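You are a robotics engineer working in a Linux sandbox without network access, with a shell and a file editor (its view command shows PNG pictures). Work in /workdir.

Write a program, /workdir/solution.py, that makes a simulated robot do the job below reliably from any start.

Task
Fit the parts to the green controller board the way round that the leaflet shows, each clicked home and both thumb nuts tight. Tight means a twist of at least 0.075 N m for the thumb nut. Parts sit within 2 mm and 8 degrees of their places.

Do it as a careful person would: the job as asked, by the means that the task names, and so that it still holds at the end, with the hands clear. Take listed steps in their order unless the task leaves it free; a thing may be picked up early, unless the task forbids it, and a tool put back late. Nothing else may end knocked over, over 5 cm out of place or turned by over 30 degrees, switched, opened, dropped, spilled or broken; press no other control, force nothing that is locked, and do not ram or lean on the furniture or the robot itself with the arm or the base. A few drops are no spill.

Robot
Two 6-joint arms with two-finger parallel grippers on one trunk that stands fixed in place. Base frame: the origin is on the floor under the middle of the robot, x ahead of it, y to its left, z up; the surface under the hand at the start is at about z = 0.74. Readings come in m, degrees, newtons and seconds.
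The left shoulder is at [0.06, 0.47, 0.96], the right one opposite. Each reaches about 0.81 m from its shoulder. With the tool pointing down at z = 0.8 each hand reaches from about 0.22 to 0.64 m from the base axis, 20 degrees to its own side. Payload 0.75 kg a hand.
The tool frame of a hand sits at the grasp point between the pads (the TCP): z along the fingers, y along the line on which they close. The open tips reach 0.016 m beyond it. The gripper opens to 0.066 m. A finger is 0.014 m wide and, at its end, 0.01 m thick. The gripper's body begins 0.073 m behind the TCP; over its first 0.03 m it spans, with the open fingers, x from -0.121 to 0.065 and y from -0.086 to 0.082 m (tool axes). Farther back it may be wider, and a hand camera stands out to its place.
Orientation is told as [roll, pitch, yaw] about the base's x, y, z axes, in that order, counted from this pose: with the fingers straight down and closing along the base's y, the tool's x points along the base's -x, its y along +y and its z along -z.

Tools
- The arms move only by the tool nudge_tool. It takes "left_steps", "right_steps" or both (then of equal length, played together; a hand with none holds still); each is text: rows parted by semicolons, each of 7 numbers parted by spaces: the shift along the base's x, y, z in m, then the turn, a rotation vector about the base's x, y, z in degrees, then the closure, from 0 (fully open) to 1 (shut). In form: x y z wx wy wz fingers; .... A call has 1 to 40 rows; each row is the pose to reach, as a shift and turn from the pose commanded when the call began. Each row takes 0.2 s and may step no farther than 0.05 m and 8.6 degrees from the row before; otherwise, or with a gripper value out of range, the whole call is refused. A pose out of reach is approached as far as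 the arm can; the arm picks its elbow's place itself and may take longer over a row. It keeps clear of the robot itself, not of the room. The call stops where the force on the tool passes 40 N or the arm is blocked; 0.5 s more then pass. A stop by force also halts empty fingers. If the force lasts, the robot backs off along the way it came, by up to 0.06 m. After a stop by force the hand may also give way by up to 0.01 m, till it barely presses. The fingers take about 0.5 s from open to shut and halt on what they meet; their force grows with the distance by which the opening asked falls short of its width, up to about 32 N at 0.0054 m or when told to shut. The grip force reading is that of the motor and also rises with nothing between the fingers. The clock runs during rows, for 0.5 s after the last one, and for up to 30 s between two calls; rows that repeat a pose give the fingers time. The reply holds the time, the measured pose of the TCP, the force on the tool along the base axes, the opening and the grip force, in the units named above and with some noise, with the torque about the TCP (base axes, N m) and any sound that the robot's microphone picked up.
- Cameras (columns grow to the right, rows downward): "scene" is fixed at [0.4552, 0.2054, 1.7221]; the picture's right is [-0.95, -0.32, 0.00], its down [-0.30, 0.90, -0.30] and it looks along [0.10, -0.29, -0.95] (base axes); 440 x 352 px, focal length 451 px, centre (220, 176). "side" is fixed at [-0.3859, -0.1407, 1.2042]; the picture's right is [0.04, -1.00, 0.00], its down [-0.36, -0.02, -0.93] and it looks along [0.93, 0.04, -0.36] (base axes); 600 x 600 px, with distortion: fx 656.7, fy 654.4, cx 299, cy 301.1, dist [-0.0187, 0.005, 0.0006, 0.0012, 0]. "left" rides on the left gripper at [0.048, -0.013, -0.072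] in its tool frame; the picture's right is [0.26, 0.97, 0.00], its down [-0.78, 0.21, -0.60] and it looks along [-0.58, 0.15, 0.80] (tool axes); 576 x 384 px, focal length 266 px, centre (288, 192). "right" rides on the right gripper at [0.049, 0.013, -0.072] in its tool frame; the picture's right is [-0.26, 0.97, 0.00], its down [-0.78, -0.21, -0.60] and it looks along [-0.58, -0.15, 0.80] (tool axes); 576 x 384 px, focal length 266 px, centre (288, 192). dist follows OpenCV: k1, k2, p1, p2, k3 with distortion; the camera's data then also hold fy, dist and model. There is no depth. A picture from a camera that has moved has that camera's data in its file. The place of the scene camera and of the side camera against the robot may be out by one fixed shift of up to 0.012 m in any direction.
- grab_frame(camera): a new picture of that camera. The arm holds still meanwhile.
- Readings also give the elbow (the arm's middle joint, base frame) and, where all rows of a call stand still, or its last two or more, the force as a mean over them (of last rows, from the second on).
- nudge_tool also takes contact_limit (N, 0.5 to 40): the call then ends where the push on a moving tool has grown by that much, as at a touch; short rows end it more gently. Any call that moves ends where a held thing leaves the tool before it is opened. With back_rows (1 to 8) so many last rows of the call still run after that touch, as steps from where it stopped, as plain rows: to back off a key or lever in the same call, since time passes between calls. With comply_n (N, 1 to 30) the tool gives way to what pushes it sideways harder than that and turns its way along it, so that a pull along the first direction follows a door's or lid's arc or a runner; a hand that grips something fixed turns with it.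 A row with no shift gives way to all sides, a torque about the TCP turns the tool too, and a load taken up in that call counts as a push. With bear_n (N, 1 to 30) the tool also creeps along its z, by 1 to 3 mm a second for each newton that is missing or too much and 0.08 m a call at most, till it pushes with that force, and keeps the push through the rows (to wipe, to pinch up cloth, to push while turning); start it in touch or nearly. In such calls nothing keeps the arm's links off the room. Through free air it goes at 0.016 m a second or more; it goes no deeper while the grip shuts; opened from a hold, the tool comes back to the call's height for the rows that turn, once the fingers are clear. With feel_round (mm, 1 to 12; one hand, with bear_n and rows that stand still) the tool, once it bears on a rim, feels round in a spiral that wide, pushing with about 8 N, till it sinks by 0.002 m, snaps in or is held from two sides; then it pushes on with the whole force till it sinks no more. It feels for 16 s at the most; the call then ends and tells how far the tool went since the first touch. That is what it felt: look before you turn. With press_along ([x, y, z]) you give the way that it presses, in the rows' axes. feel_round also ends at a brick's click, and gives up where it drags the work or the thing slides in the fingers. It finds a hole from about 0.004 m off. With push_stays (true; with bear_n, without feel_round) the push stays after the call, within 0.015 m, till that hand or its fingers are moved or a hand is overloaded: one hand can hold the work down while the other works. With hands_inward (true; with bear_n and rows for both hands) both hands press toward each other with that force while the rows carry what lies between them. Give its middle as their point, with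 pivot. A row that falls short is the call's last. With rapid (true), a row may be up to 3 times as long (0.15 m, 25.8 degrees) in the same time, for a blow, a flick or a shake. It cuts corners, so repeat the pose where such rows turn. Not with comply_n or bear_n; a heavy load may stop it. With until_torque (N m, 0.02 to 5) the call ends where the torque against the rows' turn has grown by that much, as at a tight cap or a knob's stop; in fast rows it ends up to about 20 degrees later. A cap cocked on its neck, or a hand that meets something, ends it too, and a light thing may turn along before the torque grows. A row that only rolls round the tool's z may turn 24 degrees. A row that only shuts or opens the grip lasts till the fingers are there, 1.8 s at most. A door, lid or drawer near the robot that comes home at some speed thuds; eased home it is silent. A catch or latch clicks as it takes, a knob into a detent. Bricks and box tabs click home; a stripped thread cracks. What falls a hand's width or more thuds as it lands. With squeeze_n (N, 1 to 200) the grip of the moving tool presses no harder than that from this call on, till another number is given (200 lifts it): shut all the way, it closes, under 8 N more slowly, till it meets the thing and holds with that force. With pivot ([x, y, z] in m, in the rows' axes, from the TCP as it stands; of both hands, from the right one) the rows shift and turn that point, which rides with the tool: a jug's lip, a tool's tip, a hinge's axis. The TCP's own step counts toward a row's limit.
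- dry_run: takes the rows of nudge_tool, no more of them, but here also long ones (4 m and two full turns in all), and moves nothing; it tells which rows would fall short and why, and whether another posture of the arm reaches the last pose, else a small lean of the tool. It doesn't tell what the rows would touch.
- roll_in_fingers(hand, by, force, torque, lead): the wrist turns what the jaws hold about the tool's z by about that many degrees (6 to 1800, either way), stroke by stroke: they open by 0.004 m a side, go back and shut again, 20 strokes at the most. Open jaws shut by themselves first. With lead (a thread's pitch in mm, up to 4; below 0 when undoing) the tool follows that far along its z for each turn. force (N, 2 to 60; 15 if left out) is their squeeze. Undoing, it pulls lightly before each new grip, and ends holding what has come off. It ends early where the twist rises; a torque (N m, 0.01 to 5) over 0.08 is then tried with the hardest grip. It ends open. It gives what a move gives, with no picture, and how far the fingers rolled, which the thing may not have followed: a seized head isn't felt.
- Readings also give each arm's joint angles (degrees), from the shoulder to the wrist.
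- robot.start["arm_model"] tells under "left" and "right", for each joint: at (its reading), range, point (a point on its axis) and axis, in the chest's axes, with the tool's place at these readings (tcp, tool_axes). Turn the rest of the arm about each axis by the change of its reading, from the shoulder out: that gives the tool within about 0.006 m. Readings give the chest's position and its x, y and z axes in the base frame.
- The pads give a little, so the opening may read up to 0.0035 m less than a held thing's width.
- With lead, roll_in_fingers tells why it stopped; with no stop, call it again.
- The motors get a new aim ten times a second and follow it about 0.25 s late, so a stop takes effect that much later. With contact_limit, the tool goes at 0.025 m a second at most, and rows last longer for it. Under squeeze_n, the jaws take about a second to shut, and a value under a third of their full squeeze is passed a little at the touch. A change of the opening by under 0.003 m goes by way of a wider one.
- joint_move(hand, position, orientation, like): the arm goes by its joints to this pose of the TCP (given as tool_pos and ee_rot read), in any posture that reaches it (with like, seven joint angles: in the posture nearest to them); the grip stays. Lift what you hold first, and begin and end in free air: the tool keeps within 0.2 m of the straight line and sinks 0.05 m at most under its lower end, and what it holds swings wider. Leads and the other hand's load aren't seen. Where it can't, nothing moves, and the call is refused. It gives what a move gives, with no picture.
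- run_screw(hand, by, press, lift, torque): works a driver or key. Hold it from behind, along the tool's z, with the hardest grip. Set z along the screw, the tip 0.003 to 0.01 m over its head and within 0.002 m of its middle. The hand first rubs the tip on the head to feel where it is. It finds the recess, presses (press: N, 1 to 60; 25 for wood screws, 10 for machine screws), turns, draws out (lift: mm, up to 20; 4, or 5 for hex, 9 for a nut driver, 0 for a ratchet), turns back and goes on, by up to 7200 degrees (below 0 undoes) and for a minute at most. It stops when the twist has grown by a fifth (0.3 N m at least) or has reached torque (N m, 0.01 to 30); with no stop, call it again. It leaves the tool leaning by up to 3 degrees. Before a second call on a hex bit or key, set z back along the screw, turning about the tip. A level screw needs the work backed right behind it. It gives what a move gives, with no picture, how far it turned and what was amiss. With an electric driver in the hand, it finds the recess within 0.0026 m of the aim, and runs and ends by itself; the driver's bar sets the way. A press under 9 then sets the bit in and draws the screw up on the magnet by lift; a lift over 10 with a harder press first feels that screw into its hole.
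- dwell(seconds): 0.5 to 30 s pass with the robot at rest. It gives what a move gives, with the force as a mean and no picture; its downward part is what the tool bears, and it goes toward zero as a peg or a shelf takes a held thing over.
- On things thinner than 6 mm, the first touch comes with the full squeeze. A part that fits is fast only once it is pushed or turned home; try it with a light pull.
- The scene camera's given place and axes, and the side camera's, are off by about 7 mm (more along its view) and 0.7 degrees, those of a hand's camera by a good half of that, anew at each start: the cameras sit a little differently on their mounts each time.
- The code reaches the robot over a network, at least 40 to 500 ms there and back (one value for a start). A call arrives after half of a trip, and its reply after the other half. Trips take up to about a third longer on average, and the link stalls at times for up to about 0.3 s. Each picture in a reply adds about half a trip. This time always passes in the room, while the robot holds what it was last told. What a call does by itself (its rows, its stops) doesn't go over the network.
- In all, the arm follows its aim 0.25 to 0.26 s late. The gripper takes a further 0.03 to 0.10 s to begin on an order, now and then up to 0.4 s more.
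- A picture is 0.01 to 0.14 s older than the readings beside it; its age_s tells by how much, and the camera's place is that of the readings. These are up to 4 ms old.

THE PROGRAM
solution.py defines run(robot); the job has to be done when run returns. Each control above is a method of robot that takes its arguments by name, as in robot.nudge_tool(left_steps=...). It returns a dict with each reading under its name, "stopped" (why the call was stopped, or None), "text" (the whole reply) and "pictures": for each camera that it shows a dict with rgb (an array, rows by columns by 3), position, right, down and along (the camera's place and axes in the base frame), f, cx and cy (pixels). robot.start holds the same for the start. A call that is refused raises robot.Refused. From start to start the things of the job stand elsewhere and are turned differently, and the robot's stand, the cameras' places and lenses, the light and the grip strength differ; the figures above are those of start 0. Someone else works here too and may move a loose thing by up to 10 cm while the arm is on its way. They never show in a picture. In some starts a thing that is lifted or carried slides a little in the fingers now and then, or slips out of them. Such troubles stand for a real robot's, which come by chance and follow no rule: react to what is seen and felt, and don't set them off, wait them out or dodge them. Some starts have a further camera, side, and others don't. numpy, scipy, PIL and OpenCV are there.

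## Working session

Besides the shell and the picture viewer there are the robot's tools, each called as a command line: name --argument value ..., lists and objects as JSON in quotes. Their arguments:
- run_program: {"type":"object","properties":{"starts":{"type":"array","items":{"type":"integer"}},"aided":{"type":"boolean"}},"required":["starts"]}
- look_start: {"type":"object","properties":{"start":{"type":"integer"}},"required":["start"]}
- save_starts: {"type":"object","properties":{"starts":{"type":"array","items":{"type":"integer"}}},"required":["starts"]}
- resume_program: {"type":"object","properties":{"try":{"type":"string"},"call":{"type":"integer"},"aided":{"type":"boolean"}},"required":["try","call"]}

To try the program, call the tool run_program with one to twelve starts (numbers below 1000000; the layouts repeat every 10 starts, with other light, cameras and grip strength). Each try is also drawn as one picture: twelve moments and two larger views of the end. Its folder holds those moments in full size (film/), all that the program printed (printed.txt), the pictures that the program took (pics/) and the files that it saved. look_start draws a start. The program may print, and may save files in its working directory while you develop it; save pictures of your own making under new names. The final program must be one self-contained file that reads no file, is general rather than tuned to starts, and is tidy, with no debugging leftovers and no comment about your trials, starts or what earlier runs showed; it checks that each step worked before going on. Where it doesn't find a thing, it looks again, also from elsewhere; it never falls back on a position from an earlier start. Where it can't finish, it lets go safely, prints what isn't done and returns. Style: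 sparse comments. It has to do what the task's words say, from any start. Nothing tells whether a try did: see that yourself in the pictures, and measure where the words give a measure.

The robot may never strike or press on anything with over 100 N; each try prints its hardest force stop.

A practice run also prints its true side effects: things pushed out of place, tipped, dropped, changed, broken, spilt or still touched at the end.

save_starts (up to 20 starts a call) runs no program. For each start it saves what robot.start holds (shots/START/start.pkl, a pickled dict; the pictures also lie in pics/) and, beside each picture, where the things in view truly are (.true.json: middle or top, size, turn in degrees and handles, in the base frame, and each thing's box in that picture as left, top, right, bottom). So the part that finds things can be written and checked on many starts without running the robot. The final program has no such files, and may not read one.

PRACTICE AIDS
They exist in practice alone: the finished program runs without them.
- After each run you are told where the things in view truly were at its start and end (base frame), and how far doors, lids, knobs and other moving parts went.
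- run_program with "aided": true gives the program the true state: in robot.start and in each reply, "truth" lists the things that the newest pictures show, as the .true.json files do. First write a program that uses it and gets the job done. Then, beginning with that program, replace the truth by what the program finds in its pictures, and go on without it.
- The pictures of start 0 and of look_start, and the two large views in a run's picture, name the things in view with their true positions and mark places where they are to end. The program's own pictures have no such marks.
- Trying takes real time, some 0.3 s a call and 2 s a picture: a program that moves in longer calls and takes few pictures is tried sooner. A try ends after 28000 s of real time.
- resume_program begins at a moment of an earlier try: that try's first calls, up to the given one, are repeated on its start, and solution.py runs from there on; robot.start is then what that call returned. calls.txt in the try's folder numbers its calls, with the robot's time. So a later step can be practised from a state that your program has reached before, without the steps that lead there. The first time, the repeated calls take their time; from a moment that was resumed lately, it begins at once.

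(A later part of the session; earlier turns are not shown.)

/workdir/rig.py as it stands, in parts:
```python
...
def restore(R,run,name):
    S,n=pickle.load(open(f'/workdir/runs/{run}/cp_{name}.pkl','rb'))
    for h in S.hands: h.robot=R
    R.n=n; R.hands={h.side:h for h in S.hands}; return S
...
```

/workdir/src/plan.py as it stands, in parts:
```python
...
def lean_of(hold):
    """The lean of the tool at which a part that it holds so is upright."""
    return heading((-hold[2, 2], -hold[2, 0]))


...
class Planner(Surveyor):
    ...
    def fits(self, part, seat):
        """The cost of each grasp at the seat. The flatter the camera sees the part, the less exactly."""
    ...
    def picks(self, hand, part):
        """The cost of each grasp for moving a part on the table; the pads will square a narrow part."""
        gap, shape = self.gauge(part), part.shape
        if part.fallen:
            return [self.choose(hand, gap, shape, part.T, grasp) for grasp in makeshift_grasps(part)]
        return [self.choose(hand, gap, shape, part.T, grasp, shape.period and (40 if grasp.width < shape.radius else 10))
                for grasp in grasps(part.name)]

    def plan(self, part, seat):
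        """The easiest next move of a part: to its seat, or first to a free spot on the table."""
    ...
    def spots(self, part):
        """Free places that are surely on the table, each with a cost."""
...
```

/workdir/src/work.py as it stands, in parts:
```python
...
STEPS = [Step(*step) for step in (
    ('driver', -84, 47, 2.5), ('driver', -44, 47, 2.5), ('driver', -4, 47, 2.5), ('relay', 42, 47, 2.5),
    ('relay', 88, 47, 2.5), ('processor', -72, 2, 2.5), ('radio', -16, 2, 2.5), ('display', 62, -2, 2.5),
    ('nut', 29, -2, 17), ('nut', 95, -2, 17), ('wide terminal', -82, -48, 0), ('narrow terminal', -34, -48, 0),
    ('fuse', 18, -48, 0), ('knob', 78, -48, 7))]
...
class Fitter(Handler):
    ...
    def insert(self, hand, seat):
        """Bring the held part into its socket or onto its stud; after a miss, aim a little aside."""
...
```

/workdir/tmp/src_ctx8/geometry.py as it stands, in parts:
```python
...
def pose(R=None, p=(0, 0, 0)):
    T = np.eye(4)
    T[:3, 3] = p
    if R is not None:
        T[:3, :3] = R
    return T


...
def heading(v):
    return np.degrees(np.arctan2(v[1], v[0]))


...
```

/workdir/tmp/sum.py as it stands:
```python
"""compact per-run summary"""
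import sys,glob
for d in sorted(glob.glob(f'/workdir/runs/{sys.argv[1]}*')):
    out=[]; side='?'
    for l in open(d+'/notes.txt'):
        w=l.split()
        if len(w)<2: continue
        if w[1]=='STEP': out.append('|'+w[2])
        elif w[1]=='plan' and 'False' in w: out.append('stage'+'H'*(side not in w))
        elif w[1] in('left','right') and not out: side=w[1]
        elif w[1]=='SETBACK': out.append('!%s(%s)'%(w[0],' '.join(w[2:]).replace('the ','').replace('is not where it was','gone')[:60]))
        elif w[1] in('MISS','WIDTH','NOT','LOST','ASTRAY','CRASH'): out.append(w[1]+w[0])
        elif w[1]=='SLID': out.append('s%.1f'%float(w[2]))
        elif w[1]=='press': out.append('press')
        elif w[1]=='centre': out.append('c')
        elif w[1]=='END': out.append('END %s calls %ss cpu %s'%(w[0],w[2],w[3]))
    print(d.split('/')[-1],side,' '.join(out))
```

run_program --starts '[60,61,62,63,64,65,66,68,77,79]' --aided true

```text
start 60: the program ran to its end; ended at 2078 s after 1241 calls; force stops 0; side effects: none; picture: runs/031_start60/film.png
truly, at the start (base frame, m): driver module middle [0.571, -0.091, 0.751], turned 170.0 degrees; driver module middle [0.4, -0.215, 0.751], turned 17.0 degrees; driver module middle [0.532, 0.009, 0.751], turned 62.0 degrees; plug-in relay middle [0.337, -0.103, 0.755], turned 34.0 degrees; plug-in relay middle [0.285, -0.196, 0.755], turned -133.0 degrees; processor module middle [0.626, 0.021, 0.747], turned 58.0 degrees; radio module middle [0.453, -0.097, 0.751], turned -53.0 degrees; wide terminal block middle [0.386, -0.139, 0.751], turned -17.0 degrees; narrow terminal block middle [0.412, -0.175, 0.751], turned -173.0 degrees; cartridge fuse middle [0.582, -0.01, 0.751], turned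 -142.0 degrees; display module middle [0.348, -0.352, 0.748], turned 67.0 degrees; thumb nut middle [0.561, 0.048, 0.746], turned 69.0 degrees; thumb nut middle [0.396, -0.019, 0.746], turned 129.0 degrees; push-on knob middle [0.405, -0.068, 0.748], turned -83.0 degrees
truly, at the end (base frame, m): driver module middle [0.606, -0.201, 0.775], turned -135.0 degrees; driver module middle [0.549, -0.258, 0.775], turned -135.0 degrees; driver module middle [0.577, -0.229, 0.777], turned -135.0 degrees; plug-in relay middle [0.484, -0.322, 0.781], turned -134.0 degrees; plug-in relay middle [0.517, -0.29, 0.78], turned -135.0 degrees; processor module middle [0.566, -0.177, 0.771], turned -135.0 degrees; radio module middle [0.526, -0.217, 0.777], turned -135.0 degrees; wide terminal block middle [0.536, -0.134, 0.774], turned -135.0 degrees; narrow terminal block middle [0.502, -0.168, 0.774], turned -135.0 degrees; cartridge fuse middle [0.466, -0.206, 0.773], turned 45.0 degrees; display module middle [0.467, -0.269, 0.773], turned -135.0 degrees; thumb nut middle [0.444, -0.292, 0.781], turned 13.0 degrees; thumb nut middle [0.491, -0.246, 0.781], turned 94.0 degrees; push-on knob middle [0.424, -0.248, 0.778], turned -122.0 degrees
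truly, parts that move: brown mailer left lid wing turns from 90 (shut) to 0 (open) degrees: 0 at the start, 0 to 0 on the way, 0 at the end; brown mailer left inner wall turns from 90 (shut) to 0 (open) degrees: -0 at the start, -0 to -0 on the way, -0 at the end; brown mailer left back ear turns from 90 (shut) to 0 (open) degrees: 0 at the start, 0 to 0 on the way, 0 at the end
All parts are home and both nuts are tight.

start 61: the program ran to its end; ended at 1572 s after 861 calls; force stops 0; side effects: none; picture: runs/031_start61/film.png
truly, at the start (base frame, m): driver module middle [0.568, 0.033, 0.751], turned -101.0 degrees; driver module middle [0.508, -0.048, 0.751], turned 128.0 degrees; driver module middle [0.486, 0.014, 0.751], turned -145.0 degrees; plug-in relay middle [0.445, -0.166, 0.755], turned 0.0 degrees; plug-in relay middle [0.34, -0.239, 0.755], turned -167.0 degrees; processor module middle [0.408, -0.358, 0.747], turned 107.0 degrees; radio module middle [0.629, -0.066, 0.751], turned -112.0 degrees; wide terminal block middle [0.543, 0.124, 0.751], turned -150.0 degrees; narrow terminal block middle [0.304, -0.37, 0.751], turned -176.0 degrees; cartridge fuse middle [0.291, -0.137, 0.751], turned -82.0 degrees; display module middle [0.395, -0.091, 0.748], turned 142.0 degrees; thumb nut middle [0.466, -0.124, 0.746], turned -97.0 degrees; thumb nut middle [0.534, 0.073, 0.746], turned -177.0 degrees; push-on knob middle [0.324, -0.194, 0.748], turned -116.0 degrees; controller leaflet middle [0.597, -0.4, 0.873], turned -133.0 degrees
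truly, at the end (base frame, m): driver module middle [0.549, -0.257, 0.775], turned -135.0 degrees; driver module middle [0.578, -0.229, 0.775], turned -135.0 degrees; driver module middle [0.605, -0.201, 0.775], turned -135.0 degrees; plug-in relay middle [0.516, -0.29, 0.781], turned -136.0 degrees; plug-in relay middle [0.484, -0.322, 0.78], turned -135.0 degrees; processor module middle [0.566, -0.177, 0.772], turned -135.0 degrees; radio module middle [0.525, -0.217, 0.775], turned -135.0 degrees; wide terminal block middle [0.536, -0.134, 0.774], turned -135.0 degrees; narrow terminal block middle [0.502, -0.168, 0.774], turned -135.0 degrees; cartridge fuse middle [0.466, -0.206, 0.773], turned -136.0 degrees; display module middle [0.468, -0.269, 0.773], turned -135.0 degrees; thumb nut middle [0.491, -0.246, 0.781], turned -112.0 degrees; thumb nut middle [0.444, -0.292, 0.781], turned 149.0 degrees; push-on knob middle [0.424, -0.248, 0.778], turned -152.0 degrees; controller leaflet middle [0.597, -0.4, 0.873], turned -133.0 degrees
truly, parts that move: brown mailer left inner wall turns from 90 (shut) to 0 (open) degrees: -0 at the start, -0 to -0 on the way, -0 at the end; brown mailer left lid wing turns from 90 (shut) to 0 (open) degrees: 0 at the start, 0 to 0 on the way, 0 at the end
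All parts are home and both nuts are tight.

start 62: the program ran to its end; ended at 1283 s after 848 calls; force stops 0; side effects: none; picture: runs/031_start62/film.png
truly, at the start (base frame, m): driver module middle [0.37, -0.098, 0.751], turned 178.0 degrees; driver module middle [0.674, -0.132, 0.751], turned 91.0 degrees; driver module middle [0.599, -0.089, 0.751], turned -16.0 degrees; plug-in relay middle [0.314, -0.152, 0.755], turned 119.0 degrees; plug-in relay middle [0.284, -0.251, 0.755], turned -22.0 degrees; processor module middle [0.57, 0.089, 0.747], turned -102.0 degrees; radio module middle [0.259, -0.127, 0.751], turned -111.0 degrees; wide terminal block middle [0.321, -0.463, 0.751], turned -18.0 degrees; narrow terminal block middle [0.373, -0.044, 0.751], turned 159.0 degrees; cartridge fuse middle [0.47, 0.037, 0.751], turned 101.0 degrees; display module middle [0.447, -0.1, 0.748], turned 146.0 degrees; thumb nut middle [0.55, -0.036, 0.746], turned 66.0 degrees; thumb nut middle [0.579, 0.008, 0.746], turned -136.0 degrees; push-on knob middle [0.372, -0.336, 0.748], turned 85.0 degrees
truly, at the end (base frame, m): driver module middle [0.549, -0.257, 0.775], turned -135.0 degrees; driver module middle [0.577, -0.229, 0.775], turned -135.0 degrees; driver module middle [0.605, -0.201, 0.774], turned -135.0 degrees; plug-in relay middle [0.517, -0.29, 0.78], turned -134.0 degrees; plug-in relay middle [0.484, -0.322, 0.781], turned -135.0 degrees; processor module middle [0.566, -0.177, 0.772], turned -135.0 degrees; radio module middle [0.525, -0.217, 0.776], turned -135.0 degrees; wide terminal block middle [0.536, -0.134, 0.774], turned -135.0 degrees; narrow terminal block middle [0.502, -0.168, 0.774], turned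 -135.0 degrees; cartridge fuse middle [0.466, -0.206, 0.774], turned -135.0 degrees; display module middle [0.468, -0.269, 0.773], turned -135.0 degrees; thumb nut middle [0.491, -0.246, 0.781], turned 31.0 degrees; thumb nut middle [0.444, -0.292, 0.781], turned 170.0 degrees; push-on knob middle [0.424, -0.248, 0.778], turned 90.0 degrees; controller leaflet middle [0.589, -0.477, 0.873], turned -141.0 degrees
truly, parts that move: brown mailer left lid wing turns from 90 (shut) to 0 (open) degrees: 0 at the start, 0 to 0 on the way, 0 at the end; brown mailer left inner wall turns from 90 (shut) to 0 (open) degrees: -0 at the start, -0 to -0 on the way, -0 at the end; brown mailer left back ear turns from 90 (shut) to 0 (open) degrees: 0 at the start, 0 to 0 on the way, 0 at the end
All parts are home and both nuts are tight.

start 63: the program ran to its end; ended at 3059 s after 1472 calls; force stops 0; side effects: none; picture: runs/031_start63/film.png
truly, at the start (base frame, m): driver module middle [0.516, 0.002, 0.751], turned -172.0 degrees; driver module middle [0.365, -0.158, 0.751], turned 116.0 degrees; driver module middle [0.51, 0.122, 0.751], turned -176.0 degrees; plug-in relay middle [0.31, -0.084, 0.755], turned -23.0 degrees; plug-in relay middle [0.193, -0.32, 0.755], turned -32.0 degrees; processor module middle [0.651, -0.075, 0.747], turned 86.0 degrees; radio module middle [0.274, -0.293, 0.751], turned -55.0 degrees; wide terminal block middle [0.345, -0.254, 0.751], turned -11.0 degrees; narrow terminal block middle [0.303, -0.171, 0.751], turned 22.0 degrees; cartridge fuse middle [0.262, -0.16, 0.751], turned 163.0 degrees; display module middle [0.421, -0.071, 0.748], turned -129.0 degrees; thumb nut middle [0.252, -0.26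, 0.746], turned -27.0 degrees; thumb nut middle [0.397, -0.027, 0.746], turned -155.0 degrees; push-on knob middle [0.21, -0.13, 0.748], turned -39.0 degrees; controller leaflet middle [0.563, -0.387, 0.873], turned -144.0 degrees; mailer leaflet middle [0.204, -0.809, 0.873], turned -135.0 degrees
truly, at the end (base frame, m): driver module middle [0.542, -0.194, 0.775], turned -135.0 degrees; driver module middle [0.57, -0.165, 0.775], turned -135.0 degrees; driver module middle [0.514, -0.221, 0.775], turned -135.0 degrees; plug-in relay middle [0.481, -0.254, 0.78], turned -135.0 degrees; plug-in relay middle [0.449, -0.287, 0.78], turned -135.0 degrees; processor module middle [0.651, -0.075, 0.747], turned 86.0 degrees; radio module middle [0.491, -0.181, 0.776], turned -136.0 degrees; wide terminal block middle [0.501, -0.098, 0.774], turned -135.0 degrees; narrow terminal block middle [0.467, -0.132, 0.774], turned -136.0 degrees; cartridge fuse middle [0.431, -0.17, 0.773], turned -135.0 degrees; display module middle [0.433, -0.233, 0.773], turned -135.0 degrees; thumb nut middle [0.409, -0.257, 0.781], turned 14.0 degrees; thumb nut middle [0.456, -0.21, 0.781], turned -171.0 degrees; push-on knob middle [0.389, -0.212, 0.778], turned 7.0 degrees; controller leaflet middle [0.563, -0.387, 0.873], turned -144.0 degrees
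truly, parts that move: brown mailer tuck flap turns from 90 (shut) to 0 (open) degrees: -0 at the start, -0 to -0 on the way, -0 at the end
Not done: processor at (-72, 2).

start 64: the program ran to its end; ended at 1175 s after 788 calls; force stops 0; side effects: none; picture: runs/031_start64/film.png
truly, at the start (base frame, m): driver module middle [0.318, 0.096, 0.751], turned -118.0 degrees; driver module middle [0.33, 0.391, 0.751], turned -133.0 degrees; driver module middle [0.319, 0.344, 0.751], turned -28.0 degrees; plug-in relay middle [0.53, -0.057, 0.755], turned 58.0 degrees; plug-in relay middle [0.298, 0.139, 0.755], turned -89.0 degrees; processor module middle [0.509, 0.485, 0.747], turned 77.0 degrees; radio module middle [0.388, 0.323, 0.751], turned -112.0 degrees; wide terminal block middle [0.421, 0.377, 0.751], turned 121.0 degrees; narrow terminal block middle [0.424, 0.449, 0.751], turned 81.0 degrees; cartridge fuse middle [0.406, 0.274, 0.751], turned -26.0 degrees; display module middle [0.382, 0.022, 0.748], turned -146.0 degrees; thumb nut middle [0.368, 0.156, 0.746], turned 97.0 degrees; thumb nut middle [0.361, 0.277, 0.746], turned 177.0 degrees; push-on knob middle [0.395, 0.113, 0.748], turned -9.0 degrees; brown mailer left inner wall middle [0.385, -0.264, 0.741], turned to -0.0 degrees (shut 90.0, open 0.0); brown mailer left wall top middle [0.385, -0.293, 0.741], turned to -0.0 degrees (shut 90.0, open 0.0)
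truly, at the end (base frame, m): driver module middle [0.57, 0.247, 0.775], turned -90.0 degrees; driver module middle [0.57, 0.286, 0.775], turned -90.0 degrees; driver module middle [0.57, 0.206, 0.775], turned -90.0 degrees; plug-in relay middle [0.57, 0.16, 0.781], turned -89.0 degrees; plug-in relay middle [0.57, 0.115, 0.78], turned -89.0 degrees; processor module middle [0.525, 0.275, 0.771], turned -90.0 degrees; radio module middle [0.525, 0.219, 0.776], turned -90.0 degrees; wide terminal block middle [0.473, 0.285, 0.774], turned -90.0 degrees; narrow terminal block middle [0.473, 0.237, 0.774], turned -90.0 degrees; cartridge fuse middle [0.475, 0.185, 0.773], turned 90.0 degrees; display module middle [0.521, 0.141, 0.772], turned -90.0 degrees; thumb nut middle [0.521, 0.108, 0.781], turned 107.0 degrees; thumb nut middle [0.521, 0.173, 0.781], turned -167.0 degrees; push-on knob middle [0.475, 0.125, 0.778], turned -19.0 degrees; brown mailer left front ear middle [0.314, -0.333, 0.741], turned to -0.0 degrees (shut 90.0, open 0.0); brown mailer front wall middle [0.312, -0.428, 0.741], turned to 0.0 degrees (shut 90.0, open 0.0)
truly, parts that move: brown mailer left inner wall turns from 90 (shut) to 0 (open) degrees: -0 at the start, -0 to -0 on the way, -0 at the end; brown mailer left wall top turns from 90 (shut) to 0 (open) degrees: -0 at the start, -0 to -0 on the way, -0 at the end; brown mailer left front ear turns from 90 (shut) to 0 (open) degrees: -0 at the start, -0 to -0 on the way, -0 at the end; brown mailer front wall turns from 90 (shut) to 0 (open) degrees: 0 at the start, 0 to 0 on the way, 0 at the end; brown mailer left outer wall turns from 90 (shut) to 0 (open) degrees: -0 at the start, -0 to -0 on the way, -0 at the end
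All parts are home and both nuts are tight.

start 65: the program ran to its end; ended at 1243 s after 914 calls; force stops 0; side effects: none; picture: runs/031_start65/film.png
truly, at the start (base frame, m): driver module middle [0.383, 0.198, 0.751], turned -159.0 degrees; driver module middle [0.343, 0.503, 0.751], turned -146.0 degrees; driver module middle [0.298, 0.375, 0.751], turned -17.0 degrees; plug-in relay middle [0.444, -0.06, 0.755], turned 179.0 degrees; plug-in relay middle [0.412, -0.003, 0.755], turned 60.0 degrees; processor module middle [0.496, 0.45, 0.747], turned -124.0 degrees; radio module middle [0.385, 0.25, 0.751], turned 174.0 degrees; wide terminal block middle [0.397, 0.504, 0.751], turned -153.0 degrees; narrow terminal block middle [0.383, 0.383, 0.751], turned -75.0 degrees; cartridge fuse middle [0.388, 0.327, 0.751], turned 6.0 degrees; display module middle [0.394, 0.084, 0.748], turned -70.0 degrees; thumb nut middle [0.325, 0.25, 0.746], turned 82.0 degrees; thumb nut middle [0.49, 0.036, 0.746], turned 60.0 degrees; push-on knob middle [0.317, 0.207, 0.748], turned 177.0 degrees; brown mailer left inner wall middle [0.385, -0.264, 0.741], turned to -0.0 degrees (shut 90.0, open 0.0); brown mailer left wall top middle [0.385, -0.293, 0.741], turned to -0.0 degrees (shut 90.0, open 0.0)
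truly, at the end (base frame, m): driver module middle [0.57, 0.286, 0.775], turned -90.0 degrees; driver module middle [0.57, 0.246, 0.775], turned -90.0 degrees; driver module middle [0.57, 0.207, 0.775], turned -90.0 degrees; plug-in relay middle [0.57, 0.161, 0.78], turned -90.0 degrees; plug-in relay middle [0.57, 0.114, 0.78], turned -90.0 degrees; processor module middle [0.525, 0.275, 0.771], turned -91.0 degrees; radio module middle [0.525, 0.218, 0.776], turned -90.0 degrees; wide terminal block middle [0.473, 0.284, 0.774], turned -90.0 degrees; narrow terminal block middle [0.473, 0.236, 0.774], turned -90.0 degrees; cartridge fuse middle [0.475, 0.184, 0.773], turned -90.0 degrees; display module middle [0.521, 0.141, 0.772], turned -90.0 degrees; thumb nut middle [0.521, 0.174, 0.781], turned 91.0 degrees; thumb nut middle [0.521, 0.108, 0.781], turned 75.0 degrees; push-on knob middle [0.475, 0.125, 0.778], turned 166.0 degrees; brown mailer left front ear middle [0.314, -0.333, 0.741], turned to -0.0 degrees (shut 90.0, open 0.0); brown mailer front wall middle [0.312, -0.428, 0.741], turned to 0.0 degrees (shut 90.0, open 0.0)
truly, parts that move: brown mailer left inner wall turns from 90 (shut) to 0 (open) degrees: -0 at the start, -0 to -0 on the way, -0 at the end; brown mailer left wall top turns from 90 (shut) to 0 (open) degrees: -0 at the start, -0 to -0 on the way, -0 at the end; brown mailer left front ear turns from 90 (shut) to 0 (open) degrees: -0 at the start, -0 to -0 on the way, -0 at the end; brown mailer front wall turns from 90 (shut) to 0 (open) degrees: 0 at the start, 0 to 0 on the way, 0 at the end; brown mailer left outer wall turns from 90 (shut) to 0 (open) degrees: -0 at the start, -0 to -0 on the way, -0 at the end
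All parts are home and both nuts are tight.

start 66: the program ran to its end; ended at 2289 s after 1252 calls; force stops 0; side effects: none; picture: runs/031_start66/film.png
truly, at the start (base frame, m): driver module middle [0.492, 0.08, 0.751], turned -92.0 degrees; driver module middle [0.646, 0.133, 0.751], turned 119.0 degrees; driver module middle [0.406, -0.036, 0.751], turned 177.0 degrees; plug-in relay middle [0.317, -0.345, 0.755], turned 60.0 degrees; processor module middle [0.505, -0.076, 0.747], turned -4.0 degrees; radio module middle [0.45, -0.335, 0.751], turned 116.0 degrees; wide terminal block middle [0.475, -0.029, 0.751], turned -27.0 degrees; narrow terminal block middle [0.462, 0.035, 0.751], turned 157.0 degrees; cartridge fuse middle [0.499, -0.291, 0.751], turned -162.0 degrees; display module middle [0.584, 0.074, 0.748], turned -97.0 degrees; thumb nut middle [0.533, -0.033, 0.746], turned 122.0 degrees; thumb nut middle [0.523, 0.124, 0.746], turned 31.0 degrees; push-on knob middle [0.43, -0.122, 0.748], turned 145.0 degrees; controller leaflet middle [0.644, -0.351, 0.873], turned -134.0 degrees; brown mailer left inner wall middle [0.157, -0.388, 0.741], turned to -0.0 degrees (shut 90.0, open 0.0); brown mailer left lid wing middle [0.204, -0.545, 0.741], turned to 0.0 degrees (shut 90.0, open 0.0)
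truly, at the end (base frame, m): driver module middle [0.62, -0.186, 0.775], turned -135.0 degrees; driver module middle [0.648, -0.158, 0.776], turned -135.0 degrees; driver module middle [0.677, -0.13, 0.775], turned -135.0 degrees; plug-in relay middle [0.555, -0.252, 0.78], turned -134.0 degrees; plug-in relay middle [0.587, -0.219, 0.78], turned -135.0 degrees; processor module middle [0.637, -0.106, 0.773], turned -136.0 degrees; radio module middle [0.597, -0.146, 0.777], turned -136.0 degrees; wide terminal block middle [0.607, -0.063, 0.774], turned -136.0 degrees; narrow terminal block middle [0.573, -0.097, 0.774], turned -135.0 degrees; cartridge fuse middle [0.537, -0.135, 0.773], turned -135.0 degrees; display module middle [0.539, -0.198, 0.773], turned -135.0 degrees; thumb nut middle [0.562, -0.175, 0.781], turned 104.0 degrees; thumb nut middle [0.515, -0.222, 0.781], turned -5.0 degrees; push-on knob middle [0.495, -0.177, 0.778], turned 130.0 degrees; brown mailer left inner wall middle [0.157, -0.388, 0.741], turned to -0.0 degrees (shut 90.0, open 0.0); brown mailer left back ear middle [0.158, -0.487, 0.741], turned to 0.0 degrees (shut 90.0, open 0.0)
truly, parts that move: brown mailer left inner wall turns from 90 (shut) to 0 (open) degrees: -0 at the start, -0 to -0 on the way, -0 at the end; brown mailer left lid wing turns from 90 (shut) to 0 (open) degrees: 0 at the start, 0 to 0 on the way, 0 at the end; brown mailer left back ear turns from 90 (shut) to 0 (open) degrees: 0 at the start, 0 to 0 on the way, 0 at the end; brown mailer left wall top turns from 90 (shut) to 0 (open) degrees: -0 at the start, -0 to -0 on the way, -0 at the end; brown mailer left outer wall turns from 90 (shut) to 0 (open) degrees: -0 at the start, -0 to -0 on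 the way, -0 at the end
All parts are home and both nuts are tight.

start 68: the program ran to its end; ended at 1353 s after 775 calls; force stops 0; side effects: none; picture: runs/031_start68/film.png
truly, at the start (base frame, m): driver module middle [0.608, -0.099, 0.751], turned -154.0 degrees; driver module middle [0.559, -0.029, 0.751], turned -14.0 degrees; driver module middle [0.641, -0.06, 0.751], turned 7.0 degrees; plug-in relay middle [0.405, -0.356, 0.755], turned 133.0 degrees; plug-in relay middle [0.449, -0.08, 0.755], turned -23.0 degrees; processor module middle [0.663, -0.128, 0.747], turned -22.0 degrees; radio module middle [0.523, 0.111, 0.751], turned 130.0 degrees; wide terminal block middle [0.441, 0.006, 0.751], turned 0.0 degrees; narrow terminal block middle [0.575, 0.016, 0.751], turned -25.0 degrees; cartridge fuse middle [0.49, -0.069, 0.751], turned -74.0 degrees; display module middle [0.317, -0.153, 0.748], turned -67.0 degrees; thumb nut middle [0.326, -0.049, 0.746], turned 143.0 degrees; thumb nut middle [0.347, -0.086, 0.746], turned -63.0 degrees; push-on knob middle [0.376, -0.218, 0.748], turned -8.0 degrees; controller leaflet middle [0.593, -0.444, 0.873], turned -151.0 degrees
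truly, at the end (base frame, m): driver module middle [0.605, -0.201, 0.775], turned -135.0 degrees; driver module middle [0.577, -0.229, 0.775], turned -135.0 degrees; driver module middle [0.549, -0.257, 0.775], turned -135.0 degrees; plug-in relay middle [0.484, -0.322, 0.78], turned -136.0 degrees; plug-in relay middle [0.517, -0.29, 0.78], turned -135.0 degrees; processor module middle [0.566, -0.176, 0.772], turned -135.0 degrees; radio module middle [0.525, -0.217, 0.776], turned -135.0 degrees; wide terminal block middle [0.536, -0.134, 0.774], turned -135.0 degrees; narrow terminal block middle [0.502, -0.168, 0.774], turned -135.0 degrees; cartridge fuse middle [0.466, -0.205, 0.773], turned 45.0 degrees; display module middle [0.468, -0.269, 0.772], turned -135.0 degrees; thumb nut middle [0.491, -0.246, 0.781], turned 107.0 degrees; thumb nut middle [0.444, -0.292, 0.781], turned -100.0 degrees; push-on knob middle [0.424, -0.248, 0.778], turned -24.0 degrees; controller leaflet middle [0.593, -0.444, 0.873], turned -151.0 degrees
truly, parts that move: brown mailer left lid wing turns from 90 (shut) to 0 (open) degrees: 0 at the start, 0 to 0 on the way, 0 at the end; brown mailer left inner wall turns from 90 (shut) to 0 (open) degrees: -0 at the start, -0 to -0 on the way, -0 at the end
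All parts are home and both nuts are tight.

start 77: the program ran to its end; ended at 3785 s after 2392 calls; force stops 0; side effects: none; picture: runs/031_start77/film.png
truly, at the start (base frame, m): driver module middle [0.335, 0.35, 0.751], turned -75.0 degrees; driver module middle [0.308, 0.491, 0.751], turned 144.0 degrees; driver module middle [0.306, 0.227, 0.751], turned -170.0 degrees; plug-in relay middle [0.367, 0.165, 0.755], turned -47.0 degrees; plug-in relay middle [0.379, 0.231, 0.755], turned -110.0 degrees; processor module middle [0.441, 0.432, 0.747], turned -24.0 degrees; radio module middle [0.347, 0.286, 0.751], turned -98.0 degrees; wide terminal block middle [0.422, 0.071, 0.751], turned 99.0 degrees; narrow terminal block middle [0.307, 0.186, 0.751], turned 85.0 degrees; cartridge fuse middle [0.363, 0.024, 0.751], turned -94.0 degrees; display module middle [0.531, 0.474, 0.748], turned -57.0 degrees; thumb nut middle [0.372, 0.339, 0.746], turned -3.0 degrees; thumb nut middle [0.467, -0.061, 0.746], turned -40.0 degrees; push-on knob middle [0.308, 0.115, 0.748], turned -8.0 degrees; brown mailer left inner wall middle [0.385, -0.264, 0.741], turned to -0.0 degrees (shut 90.0, open 0.0); brown mailer left wall top middle [0.385, -0.293, 0.741], turned to -0.0 degrees (shut 90.0, open 0.0)
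truly, at the end (base frame, m): driver module middle [0.336, 0.352, 0.751], turned -75.0 degrees; driver module middle [0.57, 0.286, 0.775], turned -90.0 degrees; driver module middle [0.306, 0.227, 0.751], turned -170.0 degrees; plug-in relay middle [0.377, 0.147, 0.746], turned -56.0 degrees; plug-in relay middle [0.57, 0.161, 0.78], turned -90.0 degrees; processor module middle [0.441, 0.432, 0.747], turned -24.0 degrees; radio module middle [0.347, 0.286, 0.751], turned -98.0 degrees; wide terminal block middle [0.422, 0.071, 0.751], turned 99.0 degrees; narrow terminal block middle [0.307, 0.186, 0.751], turned 85.0 degrees; cartridge fuse middle [0.324, 0.511, 0.746], turned -146.0 degrees; display module middle [0.531, 0.474, 0.748], turned -57.0 degrees; thumb nut middle [0.372, 0.339, 0.746], turned -3.0 degrees; thumb nut middle [0.467, -0.061, 0.746], turned -40.0 degrees; push-on knob middle [0.355, 0.055, 0.748], turned -46.0 degrees; brown mailer left front ear middle [0.314, -0.333, 0.741], turned to -0.0 degrees (shut 90.0, open 0.0); brown mailer front wall middle [0.312, -0.428, 0.741], turned to 0.0 degrees (shut 90.0, open 0.0)
truly, parts that move: brown mailer left inner wall turns from 90 (shut) to 0 (open) degrees: -0 at the start, -0 to -0 on the way, -0 at the end; brown mailer left wall top turns from 90 (shut) to 0 (open) degrees: -0 at the start, -0 to -0 on the way, -0 at the end; brown mailer left front ear turns from 90 (shut) to 0 (open) degrees: -0 at the start, -0 to -0 on the way, -0 at the end; brown mailer front wall turns from 90 (shut) to 0 (open) degrees: 0 at the start, 0 to 0 on the way, 0 at the end; brown mailer left outer wall turns from 90 (shut) to 0 (open) degrees: -0 at the start, -0 to -0 on the way, -0 at the end;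 brown mailer left back ear turns from 90 (shut) to 0 (open) degrees: 0 at the start, 0 to 0 on the way, 0 at the end
Not done: driver at (-44, 47), driver at (-4, 47), relay at (88, 47), processor at (-72, 2), radio at (-16, 2), display at (62, -2), nut at (29, -2), nut at (95, -2), wide terminal at (-82, -48), narrow terminal at (-34, -48), fuse at (18, -48), knob at (78, -48).

start 79: the program ran to its end; ended at 4576 s after 1980 calls; force stops 0; side effects: none; picture: runs/031_start79/film.png
truly, at the start (base frame, m): driver module middle [0.552, 0.095, 0.751], turned 176.0 degrees; driver module middle [0.393, -0.105, 0.751], turned 28.0 degrees; driver module middle [0.407, -0.04, 0.751], turned 172.0 degrees; plug-in relay middle [0.37, -0.263, 0.755], turned -21.0 degrees; plug-in relay middle [0.564, -0.058, 0.755], turned -117.0 degrees; processor module middle [0.613, 0.089, 0.747], turned -128.0 degrees; radio module middle [0.309, -0.073, 0.751], turned 27.0 degrees; wide terminal block middle [0.406, -0.181, 0.751], turned -114.0 degrees; narrow terminal block middle [0.396, 0.018, 0.751], turned -106.0 degrees; cartridge fuse middle [0.324, -0.185, 0.751], turned -41.0 degrees; display module middle [0.513, 0.016, 0.748], turned 132.0 degrees; thumb nut middle [0.452, -0.328, 0.746], turned 53.0 degrees; thumb nut middle [0.441, -0.136, 0.746], turned -133.0 degrees; push-on knob middle [0.352, -0.306, 0.748], turned 166.0 degrees; controller leaflet middle [0.705, -0.347, 0.873], turned -138.0 degrees
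truly, at the end (base frame, m): driver module middle [0.552, 0.095, 0.751], turned 176.0 degrees; driver module middle [0.393, -0.105, 0.751], turned 28.0 degrees; driver module middle [0.407, -0.04, 0.751], turned 172.0 degrees; plug-in relay middle [0.37, -0.263, 0.755], turned -21.0 degrees; plug-in relay middle [0.564, -0.058, 0.755], turned -117.0 degrees; processor module middle [0.601, -0.141, 0.772], turned -135.0 degrees; radio module middle [0.666, -0.013, 0.747], turned 131.0 degrees; wide terminal block middle [0.571, -0.098, 0.774], turned -135.0 degrees; narrow terminal block middle [0.474, -0.063, 0.745], turned -143.0 degrees; cartridge fuse middle [0.324, -0.185, 0.751], turned -41.0 degrees; display module middle [0.513, 0.016, 0.748], turned 132.0 degrees; thumb nut middle [0.452, -0.328, 0.746], turned 53.0 degrees; thumb nut middle [0.441, -0.136, 0.746], turned -133.0 degrees; push-on knob middle [0.352, -0.306, 0.748], turned 166.0 degrees; brown mailer left lid wing middle [0.168, -0.581, 0.741], turned to 0.0 degrees (shut 90.0, open 0.0)
truly, parts that move: brown mailer left lid wing turns from 90 (shut) to 0 (open) degrees: 0 at the start, 0 to 0 on the way, 0 at the end; brown mailer left inner wall turns from 90 (shut) to 0 (open) degrees: -0 at the start, -0 to -0 on the way, -0 at the end; brown mailer left back ear turns from 90 (shut) to 0 (open) degrees: 0 at the start, 0 to 0 on the way, 0 at the end; brown mailer tuck flap turns from 90 (shut) to 0 (open) degrees: -0 at the start, -0 to -0 on the way, -0 at the end; brown mailer left outer wall turns from 90 (shut) to 0 (open) degrees: -0 at the start, -0 to -0 on the way, -0 at the end; brown mailer left wall top turns from 90 (shut) to 0 (open) degrees: -0 at the start, -0 to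 -0 on the way, -0 at the end; brown mailer lid turns from 90 (shut) to 0 (open) degrees: -0 at the start, -0 to -0 on the way, -0 at the end
Not done: driver at (-84, 47), driver at (-44, 47), driver at (-4, 47), relay at (42, 47), relay at (88, 47), radio at (-16, 2), display at (62, -2), nut at (29, -2), nut at (95, -2), narrow terminal at (-34, -48), fuse at (18, -48), knob at (78, -48).
```

```bash
cd /workdir; python tmp/sum.py 031
```

```text
031_start60 right |0 |1 !82(driver gone) stage |2 s3.8 |3 |4 |5 stageH !286(arm stopped short: stopped in row 12 (left hand): held thing) LOST287 stage !339(fingers did not get round processor) stage !382(fingers did not get round processor) stage !425(fingers did not get round processor) stage !512(processor gone) MISS557 press ASTRAY601 stage s2.8 |6 |7 |8 c c c c c c c c c |9 stage c c |10 |11 |12 stage |13 END 1241 calls 2078s cpu 328
031_start61 right |0 !68(grip on driver failed) |1 |2 stage |3 |4 stage !241(grip on relay failed) stage |5 s1.7 |6 stage s2.4 |7 |8 c c c |9 stageH c c |10 stageH |11 |12 |13 s1.6 END 861 calls 1572s cpu 181
031_start62 right |0 !60(driver gone) |1 stage |2 |3 |4 |5 stageH |6 press |7 |8 stage c c c |9 stage c |10 |11 |12 |13 END 848 calls 1282s cpu 157
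031_start63 right |0 |1 |2 stageH |3 |4 stage s6.0 |5 stage !346(processor is out of reach) stage !350(processor is out of reach) stage !366(processor is out of reach) !380(processor gone) stage !416(processor is out of reach) stage !428(processor is out of reach) stage !439(processor is out of reach) stage !446(processor is out of reach) !458(processor gone) stage !482(processor is out of reach) !494(processor gone) !525(processor gone) !545(processor gone) !589(processor gone) |6 |7 |8 c c |9 c c |10 |11 |12 |13 !1037(knob gone) stage !1052(knob is out of reach) stage !1064(knob is out of reach) !1072(knob gone) !1078(knob gone) |5 stage !1172(processor is out of reach) stage !1181(processor is out of reach) stage !1206(processor is out of reach) !1231(processor gone) !1246(processor gone) !1278(processor gone) !1298(processor gone) !1344(processor gone) !1382(processor gone) stage !1405(processor gone) !1421(processor gone) stage !1438(processor is out of reach) stage !1451(processor is out of reach) stage !1470(processor is out of reach) END 1472 calls 3059s cpu 967
031_start64 left |0 |1 |2 |3 stage stage s4.0 |4 |5 !310(processor gone) |6 s2.3 |7 |8 c |9 c c c c |10 |11 |12 |13 !757(knob gone) END 788 calls 1175s cpu 147
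031_start65 left |0 |1 |2 |3 !208(relay gone) |4 stage |5 s3.0 |6 |7 |8 c c |9 stage s2.8 c c c c c |10 |11 |12 |13 END 914 calls 1243s cpu 163
031_start66 right |0 |1 stageH MISS171 MISS196 |2 stageH |3 |4 |5 stage |6 |7 stageH s1.3 |8 stage c c c c c c c !739(fingers missed nut) c c c c c c c |9 stageH MISS905 c c c |10 stage stage |11 stage |12 |13 !1211(knob gone) END 1252 calls 2289s cpu 198
031_start68 right |0 |1 |2 stage |3 |4 |5 stage |6 stageH |7 |8 c c |9 c c |10 |11 stage s1.8 |12 |13 END 775 calls 1352s cpu 144
031_start77 left |0 !79(test drop) LOST80 |3 !161(test drop) LOST162 stage s1.0 MISS243 MISS265 |12 !300(test drop) LOST301 stage !319(fuse is out of reach) stage !329(fuse is out of reach) stage !371(fingers did not get round fuse) stage !433(fuse gone) stageH stage !494(fuse is out of reach) stage !494(fuse is out of reach) stage s1.2 stage stage !619(fingers did not get round fuse) stage stage !694(fuse is out of reach) |13 !706(knob gone) !710(knob gone) !739(test drop) LOST740 stage !765(knob gone) !780(knob gone) !884(knob gone) !947(knob gone) !1005(knob gone) s1.7 MISS1055 MISS1067 MISS1084 MISS1097 MISS1107 !1109(knob did not go in) s3.7 !1133(knob gone) !1147(knob gone) !1199(knob gone) !1225(knob gone) !1242(knob gone) |12 !1276(fuse gone) !1315(fuse gone) !1386(fuse gone) !1450(fuse gone) !1467(fuse gone) !1497(fuse gone) !1536(fuse gone) !1579(fuse gone) !1645(fuse gone) !1701(fuse gone) !1720(fuse gone) !1777(fuse gone) !1827(fuse gone) !1846(fuse gone) |13 !1858(knob gone) !1873(knob gone) !1888(knob gone) !1955(knob gone) !2005(knob gone) !2027(knob gone) !2119(knob gone) !2164(knob gone) !2189(knob gone) !2243(knob gone) !2279(knob gone) !2333(knob gone) !2362(knob gone) !2390(knob gone) END 2392 calls 3785s cpu 1304
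031_start79 right |5 stageH !84(test drop) LOST85 stageH MISS186 MISS201 MISS214 MISS239 MISS253 !255(processor did not go in) |6 !328(test drop) LOST329 stage !349(radio is out of reach) stage !361(radio is out of reach) !380(radio gone) !392(radio gone) !404(radio gone) !420(radio gone) stage !426(radio is out of reach) !435(radio gone) !451(radio gone) !476(radio gone) stage !505(radio is out of reach) !522(radio gone) !526(radio gone) |10 !546(test drop) LOST547 stage press |11 !674(test drop) LOST675 !691(narrow terminal gone) stage stage stage stage stage stage !1018(fingers did not get round narrow terminal) stage stage stage stage stage s1.0 stage |6 stage !1359(radio is out of reach) stage !1370(radio is out of reach) stage !1396(radio is out of reach) stage !1437(radio is out of reach) !1457(radio gone) !1473(radio gone) !1542(radio gone) stage !1547(radio is out of reach) !1554(radio gone) !1572(radio gone) !1590(radio gone) stage !1648(radio is out of reach) !1665(radio gone) !1684(radio gone) |11 stage stage !1772(narrow terminal gone) !1791(narrow terminal gone) !1841(narrow terminal gone) !1857(narrow terminal gone) !1868(narrow terminal gone) !1879(narrow terminal gone) !1896(narrow terminal gone) !1911(narrow terminal gone) !1918(narrow terminal gone) !1937(narrow terminal gone) !1959(narrow terminal gone) !1979(narrow terminal gone) END 1980 calls 4576s cpu 1562
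```

```bash
cd /workdir; sed -n 1,3p runs/031_start63/notes.txt; awk '$1>=280 && $1<=420' runs/031_start63/notes.txt | cut -c1-200; awk '$1>=1015 && $1<=1110' runs/031_start63/notes.txt | cut -c1-200; cat tmp/q1.py
```

```text
40 right [-0.0 -0.3 0.4 3.2 1.4 -3.3] [2.0 -2.9 -3.3 0.5 0.0 -0.0] [466.3 -180.7 762.0] -134
56 pro:656 nut:301 rel:583 nut:249 dri:154 rad:383 fus:273 wid:320 dis:615 dri:137 dri:117 nar:191 kno:70
56 STEP 0 driver
282   sight 108 0.64 [0.2 -0.3 0.5]
296   down [0.4 0.5 0.2] -0.06
297   sight 127 0.70 [-0.2 0.3 -0.1]
298   width -1.10 -0.07 30
299   hand 165 0.59 2.80
303   hand 189 0.58 -0.60
303 SLID 6.00
307   set down [-0.7 -0.7 -1.2]
316 inspect relay 521 0.76 [-2.7 -2.6 -0.7] 0.00 [302.3 -94.2 755.3]
316 plan relay right True 0.57 -6.00 [302.3 -94.2 755.3]
321   sight 436 0.68 [-0.3 0.2 1.0]
325   down [-0.2 -0.6 0.2] 0.46
326   sight 500 0.71 [-0.3 -0.1 0.4]
327   width -1.00 0.52 -1.41
328   hand 359 0.65 -0.00
331   hand 406 0.81 0.10
331   board 25 [-0.2 0.2 -0.5 -0.0 -0.1 0.0]
335   over [-0.7 0.6 -1.2] (0, 0)
336     in [0.5 0.6 5.7] 7.70
337     0 [0.5 0.8 4.3] 12 False
338     5 [0.4 0.7 2.8] 14 False
339     5 [0.6 0.6 0.1] 17 True
342 STEP 5 processor
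346 inspect processor 635 0.69 [0.4 0.3 0.9] 0.00 [645.8 -72.1 747.0]
346 plan processor right False inf None [645.8 -72.1 747.0]
346 SETBACK the processor is out of reach
350 inspect processor 744 0.77 [-0.3 -0.5 -0.1] 0.00 [646.3 -72.4 747.0]
350 plan processor right False inf None [646.3 -72.4 747.0]
350 SETBACK the processor is out of reach
366 inspect processor 759 0.77 [-0.4 0.2 0.1] 0.00 [646.1 -72.8 747.0]
366 plan processor right False inf None [646.1 -72.8 747.0]
366 SETBACK the processor is out of reach
380 inspect processor 18 0.46 [15.8 -8.4 179.3] 0.00 [150.9 -215.6 747.0]
380 SETBACK the processor is not where it was
413 inspect processor 47 0.50 [27.5 17.7 9.5] 110 [183.3 -148.7 765.1]
416 plan processor right False inf None [183.3 -148.7 765.1]
416 SETBACK the processor is out of reach
1037 inspect knob -13 0.15 [8.5 1.9 0.0] 0.00 [257.0 -58.0 748.5]
1037 SETBACK the knob is not where it was
1050 inspect knob 49 0.64 [-0.5 -0.2 1.1] 0.00 [203.7 -126.7 748.5]
1052 plan knob right False inf None [203.7 -126.7 748.5]
1052 SETBACK the knob is out of reach
1062 inspect knob 39 0.51 [-0.6 -0.3 0.0] 0.00 [203.1 -127.0 748.5]
1064 plan knob right False inf None [203.1 -127.0 748.5]
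1064 SETBACK the knob is out of reach
1072 inspect knob 12 0.36 [7.3 5.8 0.0] 0.00 [217.0 -99.8 748.5]
1072 SETBACK the knob is not where it was
1078 inspect knob -5.13 0.21 [-5.7 11.1 0.0] 0.00 [180.1 -86.0 748.5]
1078 SETBACK the knob is not where it was
1110 inspect knob 83 0.77 [0.9 0.9 0.0] 0.00 [204.0 -126.2 748.5]
import sys; sys.path.insert(0,'/workdir')
from vis import *
import work
from work import *
class R:
    def dry_run(s,**k): return {'text':'every row is in reach'}
S=restore(R(),sys.argv[1],sys.argv[2])
step=STEPS[int(sys.argv[2])]; seat=S.board@pose(None,step[1:])
for p in S.loose: print(p.name,p.centre,round(p.score),round(p.share,2),round(heading(p.T[:3,0])))
print('leaflet',S.leaflet[0][:3,3],S.leaflet[1:], 'spots',len(S.spots()))
for p in S.loose:
    if p.name==step.name:
        pl=S.plan(p,seat); print(pl.cost,pl.hand.side,pl.final)
        gap=S.gauge(p)
        for h in S.hands:
            print(h.side,[round(S.choose(h,gap,p.shape,p.T,g,range(-40,41,10)).cost,1) for g in grasps(p.name)])
p=[p for p in S.loose if p.name==step.name][0]
gap=S.gauge(p)
fits=[S.choose(S.main,gap,p.shape,seat,g) for g in grasps(p.name)]
fit=min(fits,key=lambda f:f.cost+f.grasp.cost); print('fit',fit.cost,180-tilt(fit.grasp.hold))
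pick=min((S.choose(S.helper,gap,p.shape,p.T,g,range(-40,41,10)) for g in grasps(p.name)),key=lambda k:k.cost+k.grasp.cost); print('pick',pick.cost,180-tilt(pick.grasp.hold))
print(S.staging(p,gap,S.helper,pick.grasp,fit.grasp))
apart=S.gauge(p,table=False)
for s in S.spots():
    free=apart(s[None]+(0,0,5))-p.shape.radius
    if free>10: print(s[:2].round(),round(free),round(min(strain(S.helper,pose(rz(y),s)@pick.grasp.hold) for y in range(0,360,20)),1),end='; ')
print(np.array(S.ground).round())
```

```bash
cd /workdir; cat > tmp/q1.py <<'E'
import sys; sys.path.insert(0,'/workdir')
from vis import *
import work
from work import *
class R:
    def dry_run(s,**k): return {'text':'every row is in reach'}
S=restore(R(),sys.argv[1],sys.argv[2])
step=STEPS[int(sys.argv[2])]; seat=S.board@pose(None,step[1:])
if __name__=='__main__':
  for p in S.loose: print(p.name,p.centre,round(p.score),round(p.share,2),round(heading(p.T[:3,0])))
  for p in S.loose:
    if p.name==step.name:
        t=time.time(); pl=S.plan(p,seat); print('plan',pl.cost,pl.hand.side,pl.final,time.time()-t)
        print('fits',[(round(lean_of(f.grasp.hold)),round(f.grasp.width),round(f.cost,1)) for f in S.fits(p,seat) if f.cost<np.inf])
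        for h in S.hands: print(h.side,[(round(lean_of(f.grasp.hold)),round(f.grasp.width),round(f.cost,1)) for f in S.picks(h,p) if f.cost<np.inf])
        print('spots',len(list(S.spots(p))))
E
python tmp/q1.py 031_start63 5; python tmp/q1.py 031_start63 13; awk '$1>=1105 && $1<=1170' runs/031_start63/notes.txt | cut -c1-200; grep -n "plan\|inspect" runs/030_start53/notes.txt | tail -8
```

```text
processor [646.09 -72.81 747.05] 759 0.77 86
relay [228.65 -36.37 755.27] 113 0.69 43
plan inf right False 0.46972107887268066
fits [(-24, 19, np.float64(3.3)), (3, 46, np.float64(5.9)), (-18, 46, np.float64(7.9)), (-12, 46, np.float64(6.3)), (-6, 46, np.float64(5.8)), (0, 46, np.float64(5.8)), (6, 46, np.float64(6.0)), (12, 46, np.float64(6.4)), (18, 46, np.float64(7.1)), (24, 46, np.float64(8.0)), (30, 46, np.float64(9.4)), (36, 46, np.float64(11.6)), (42, 46, np.float64(15.3)), (48, 46, np.float64(23.4)), (54, 46, np.float64(50.4)), (3, 19, np.float64(0.5)), (-6, 19, np.float64(4.3)), (0, 19, np.float64(0.5)), (6, 19, np.float64(0.7)), (12, 19, np.float64(1.1)), (18, 19, np.float64(1.7)), (24, 19, np.float64(2.7)), (30, 19, np.float64(5.2)), (3, 46, np.float64(5.9)), (-42, 46, np.float64(8.9)), (-36, 46, np.float64(7.7)), (-30, 46, np.float64(6.9)), (-24, 46, np.float64(6.4)), (-18, 46, np.float64(6.0)), (-12, 46, np.float64(5.8)), (-6, 46, np.float64(5.7)), (0, 46, np.float64(5.8)), (6, 46, np.float64(6.0)), (12, 46, np.float64(6.7)), (18, 46, np.float64(7.8)), (24, 46, np.float64(9.8)), (30, 46, np.float64(13.2))]
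left []
right []
spots 82
processor [646.09 -72.81 747.05] 759 0.77 86
knob [ 204.26 -126.48  748.5 ] 71 0.61 -1
knob [ 209.72 -105.62  748.5 ] 39 0.53 0
relay [228.65 -36.37 755.27] 113 0.69 43
knob [185.76 -97.12 748.5 ] 59 0.64 0
relay [241.35  -0.52 755.27] 448 0.39 139
knob [248.49 -59.84 748.5 ] 45 0.54 0
plan inf right False 1.787654161453247
fits [(3, 22, np.float64(0.5)), (-48, 22, np.float64(11.5)), (-42, 22, np.float64(3.3)), (-36, 22, np.float64(2.3)), (-30, 22, np.float64(1.6)), (-24, 22, np.float64(1.4)), (-18, 22, np.float64(0.8)), (-12, 22, np.float64(0.5)), (-6, 22, np.float64(0.3)), (0, 22, np.float64(0.4)), (6, 22, np.float64(0.6)), (12, 22, np.float64(1.1)), (18, 22, np.float64(1.8)), (24, 22, np.float64(2.8)), (30, 22, np.float64(4.2)), (36, 22, np.float64(6.5)), (42, 22, np.float64(9.9)), (48, 22, np.float64(18.0)), (54, 22, np.float64(44.9))]
left []
right []
spots 56
plan inf right False 1.7772486209869385
fits [(3, 22, np.float64(0.5)), (-48, 22, np.float64(11.5)), (-42, 22, np.float64(3.3)), (-36, 22, np.float64(2.3)), (-30, 22, np.float64(1.6)), (-24, 22, np.float64(1.4)), (-18, 22, np.float64(0.8)), (-12, 22, np.float64(0.5)), (-6, 22, np.float64(0.3)), (0, 22, np.float64(0.4)), (6, 22, np.float64(0.6)), (12, 22, np.float64(1.1)), (18, 22, np.float64(1.8)), (24, 22, np.float64(2.8)), (30, 22, np.float64(4.2)), (36, 22, np.float64(6.5)), (42, 22, np.float64(9.9)), (48, 22, np.float64(18.0)), (54, 22, np.float64(44.9))]
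left []
right []
spots 56
plan 9.367099265497183 right True 2.051657199859619
fits [(3, 22, np.float64(0.5)), (-48, 22, np.float64(11.5)), (-42, 22, np.float64(3.3)), (-36, 22, np.float64(2.3)), (-30, 22, np.float64(1.6)), (-24, 22, np.float64(1.4)), (-18, 22, np.float64(0.8)), (-12, 22, np.float64(0.5)), (-6, 22, np.float64(0.3)), (0, 22, np.float64(0.4)), (6, 22, np.float64(0.6)), (12, 22, np.float64(1.1)), (18, 22, np.float64(1.8)), (24, 22, np.float64(2.8)), (30, 22, np.float64(4.2)), (36, 22, np.float64(6.5)), (42, 22, np.float64(9.9)), (48, 22, np.float64(18.0)), (54, 22, np.float64(44.9))]
left []
right [(-30, 22, np.float64(9.2))]
spots 56
plan 0.8181071427645715 right True 0.3541295528411865
fits [(3, 22, np.float64(0.5)), (-48, 22, np.float64(11.5)), (-42, 22, np.float64(3.3)), (-36, 22, np.float64(2.3)), (-30, 22, np.float64(1.6)), (-24, 22, np.float64(1.4)), (-18, 22, np.float64(0.8)), (-12, 22, np.float64(0.5)), (-6, 22, np.float64(0.3)), (0, 22, np.float64(0.4)), (6, 22, np.float64(0.6)), (12, 22, np.float64(1.1)), (18, 22, np.float64(1.8)), (24, 22, np.float64(2.8)), (30, 22, np.float64(4.2)), (36, 22, np.float64(6.5)), (42, 22, np.float64(9.9)), (48, 22, np.float64(18.0)), (54, 22, np.float64(44.9))]
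left [(3, 22, np.float64(0.8)), (-18, 22, np.float64(3.9)), (-12, 22, np.float64(2.6)), (-6, 22, np.float64(0.5)), (0, 22, np.float64(0.6)), (6, 22, np.float64(1.6)), (12, 22, np.float64(3.2)), (18, 22, np.float64(7.6)), (24, 22, np.float64(8.1)), (42, 22, np.float64(8.4))]
right [(3, 22, np.float64(1.0)), (-36, 22, np.float64(5.9)), (-30, 22, np.float64(2.0)), (-24, 22, np.float64(1.3)), (-18, 22, np.float64(0.9)), (-12, 22, np.float64(0.6)), (-6, 22, np.float64(0.5)), (0, 22, np.float64(0.6)), (6, 22, np.float64(1.3)), (12, 22, np.float64(1.2)), (18, 22, np.float64(1.5)), (24, 22, np.float64(1.6)), (30, 22, np.float64(2.0)), (36, 22, np.float64(2.6)), (42, 22, np.float64(3.4)), (48, 22, np.float64(4.5)), (54, 22, np.float64(6.5))]
spots 56
1110 inspect knob 83 0.77 [0.9 0.9 0.0] 0.00 [204.0 -126.2 748.5]
1121 plan knob right True 2.13 -18 [204.0 -126.2 748.5]
1126   sight 28 0.52 [-0.4 -0.6 0.0]
1140   down [1.3 0.6 0.9] 0.49
1141   sight 32 0.55 [0.0 0.0 0.0]
1142   width -1.20 0.34 0.00
1143   hand 20 0.49 0.30
1147   hand 30 0.62 -0.50
1147   board 38 [-0.2 -0.1 0.4 0.2 -0.0 0.1]
1156   over [-0.4 -0.4 0.3] (0, 0)
1157     in [-0.3 0.2 8.5] 3.80
1158     0 [-0.2 0.2 0.5] 4.80 False
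1159     5 [-0.4 -0.3 -0.3] 10 True
1162 STEP 5 processor
29:148 inspect relay 488 0.77 [-2.7 0.8 0.8]
30:148 plan relay right True 0.63 -6.00 [289.0 -93.2 755.3]
45:190 inspect processor 652 0.74 [0.5 -0.1 0.8]
46:191 plan processor right False 31 42 [637.3 -61.2 747.0]
53:219 inspect processor 646 0.76 [4.0 -2.3 -4.2]
54:220 plan processor right False 17 42 [642.8 -57.2 747.0]
62:249 inspect processor 597 0.73 [0.1 0.9 1.6]
63:249 plan processor right True 0.67 -0.00 [306.8 -72.8 747.0]
```

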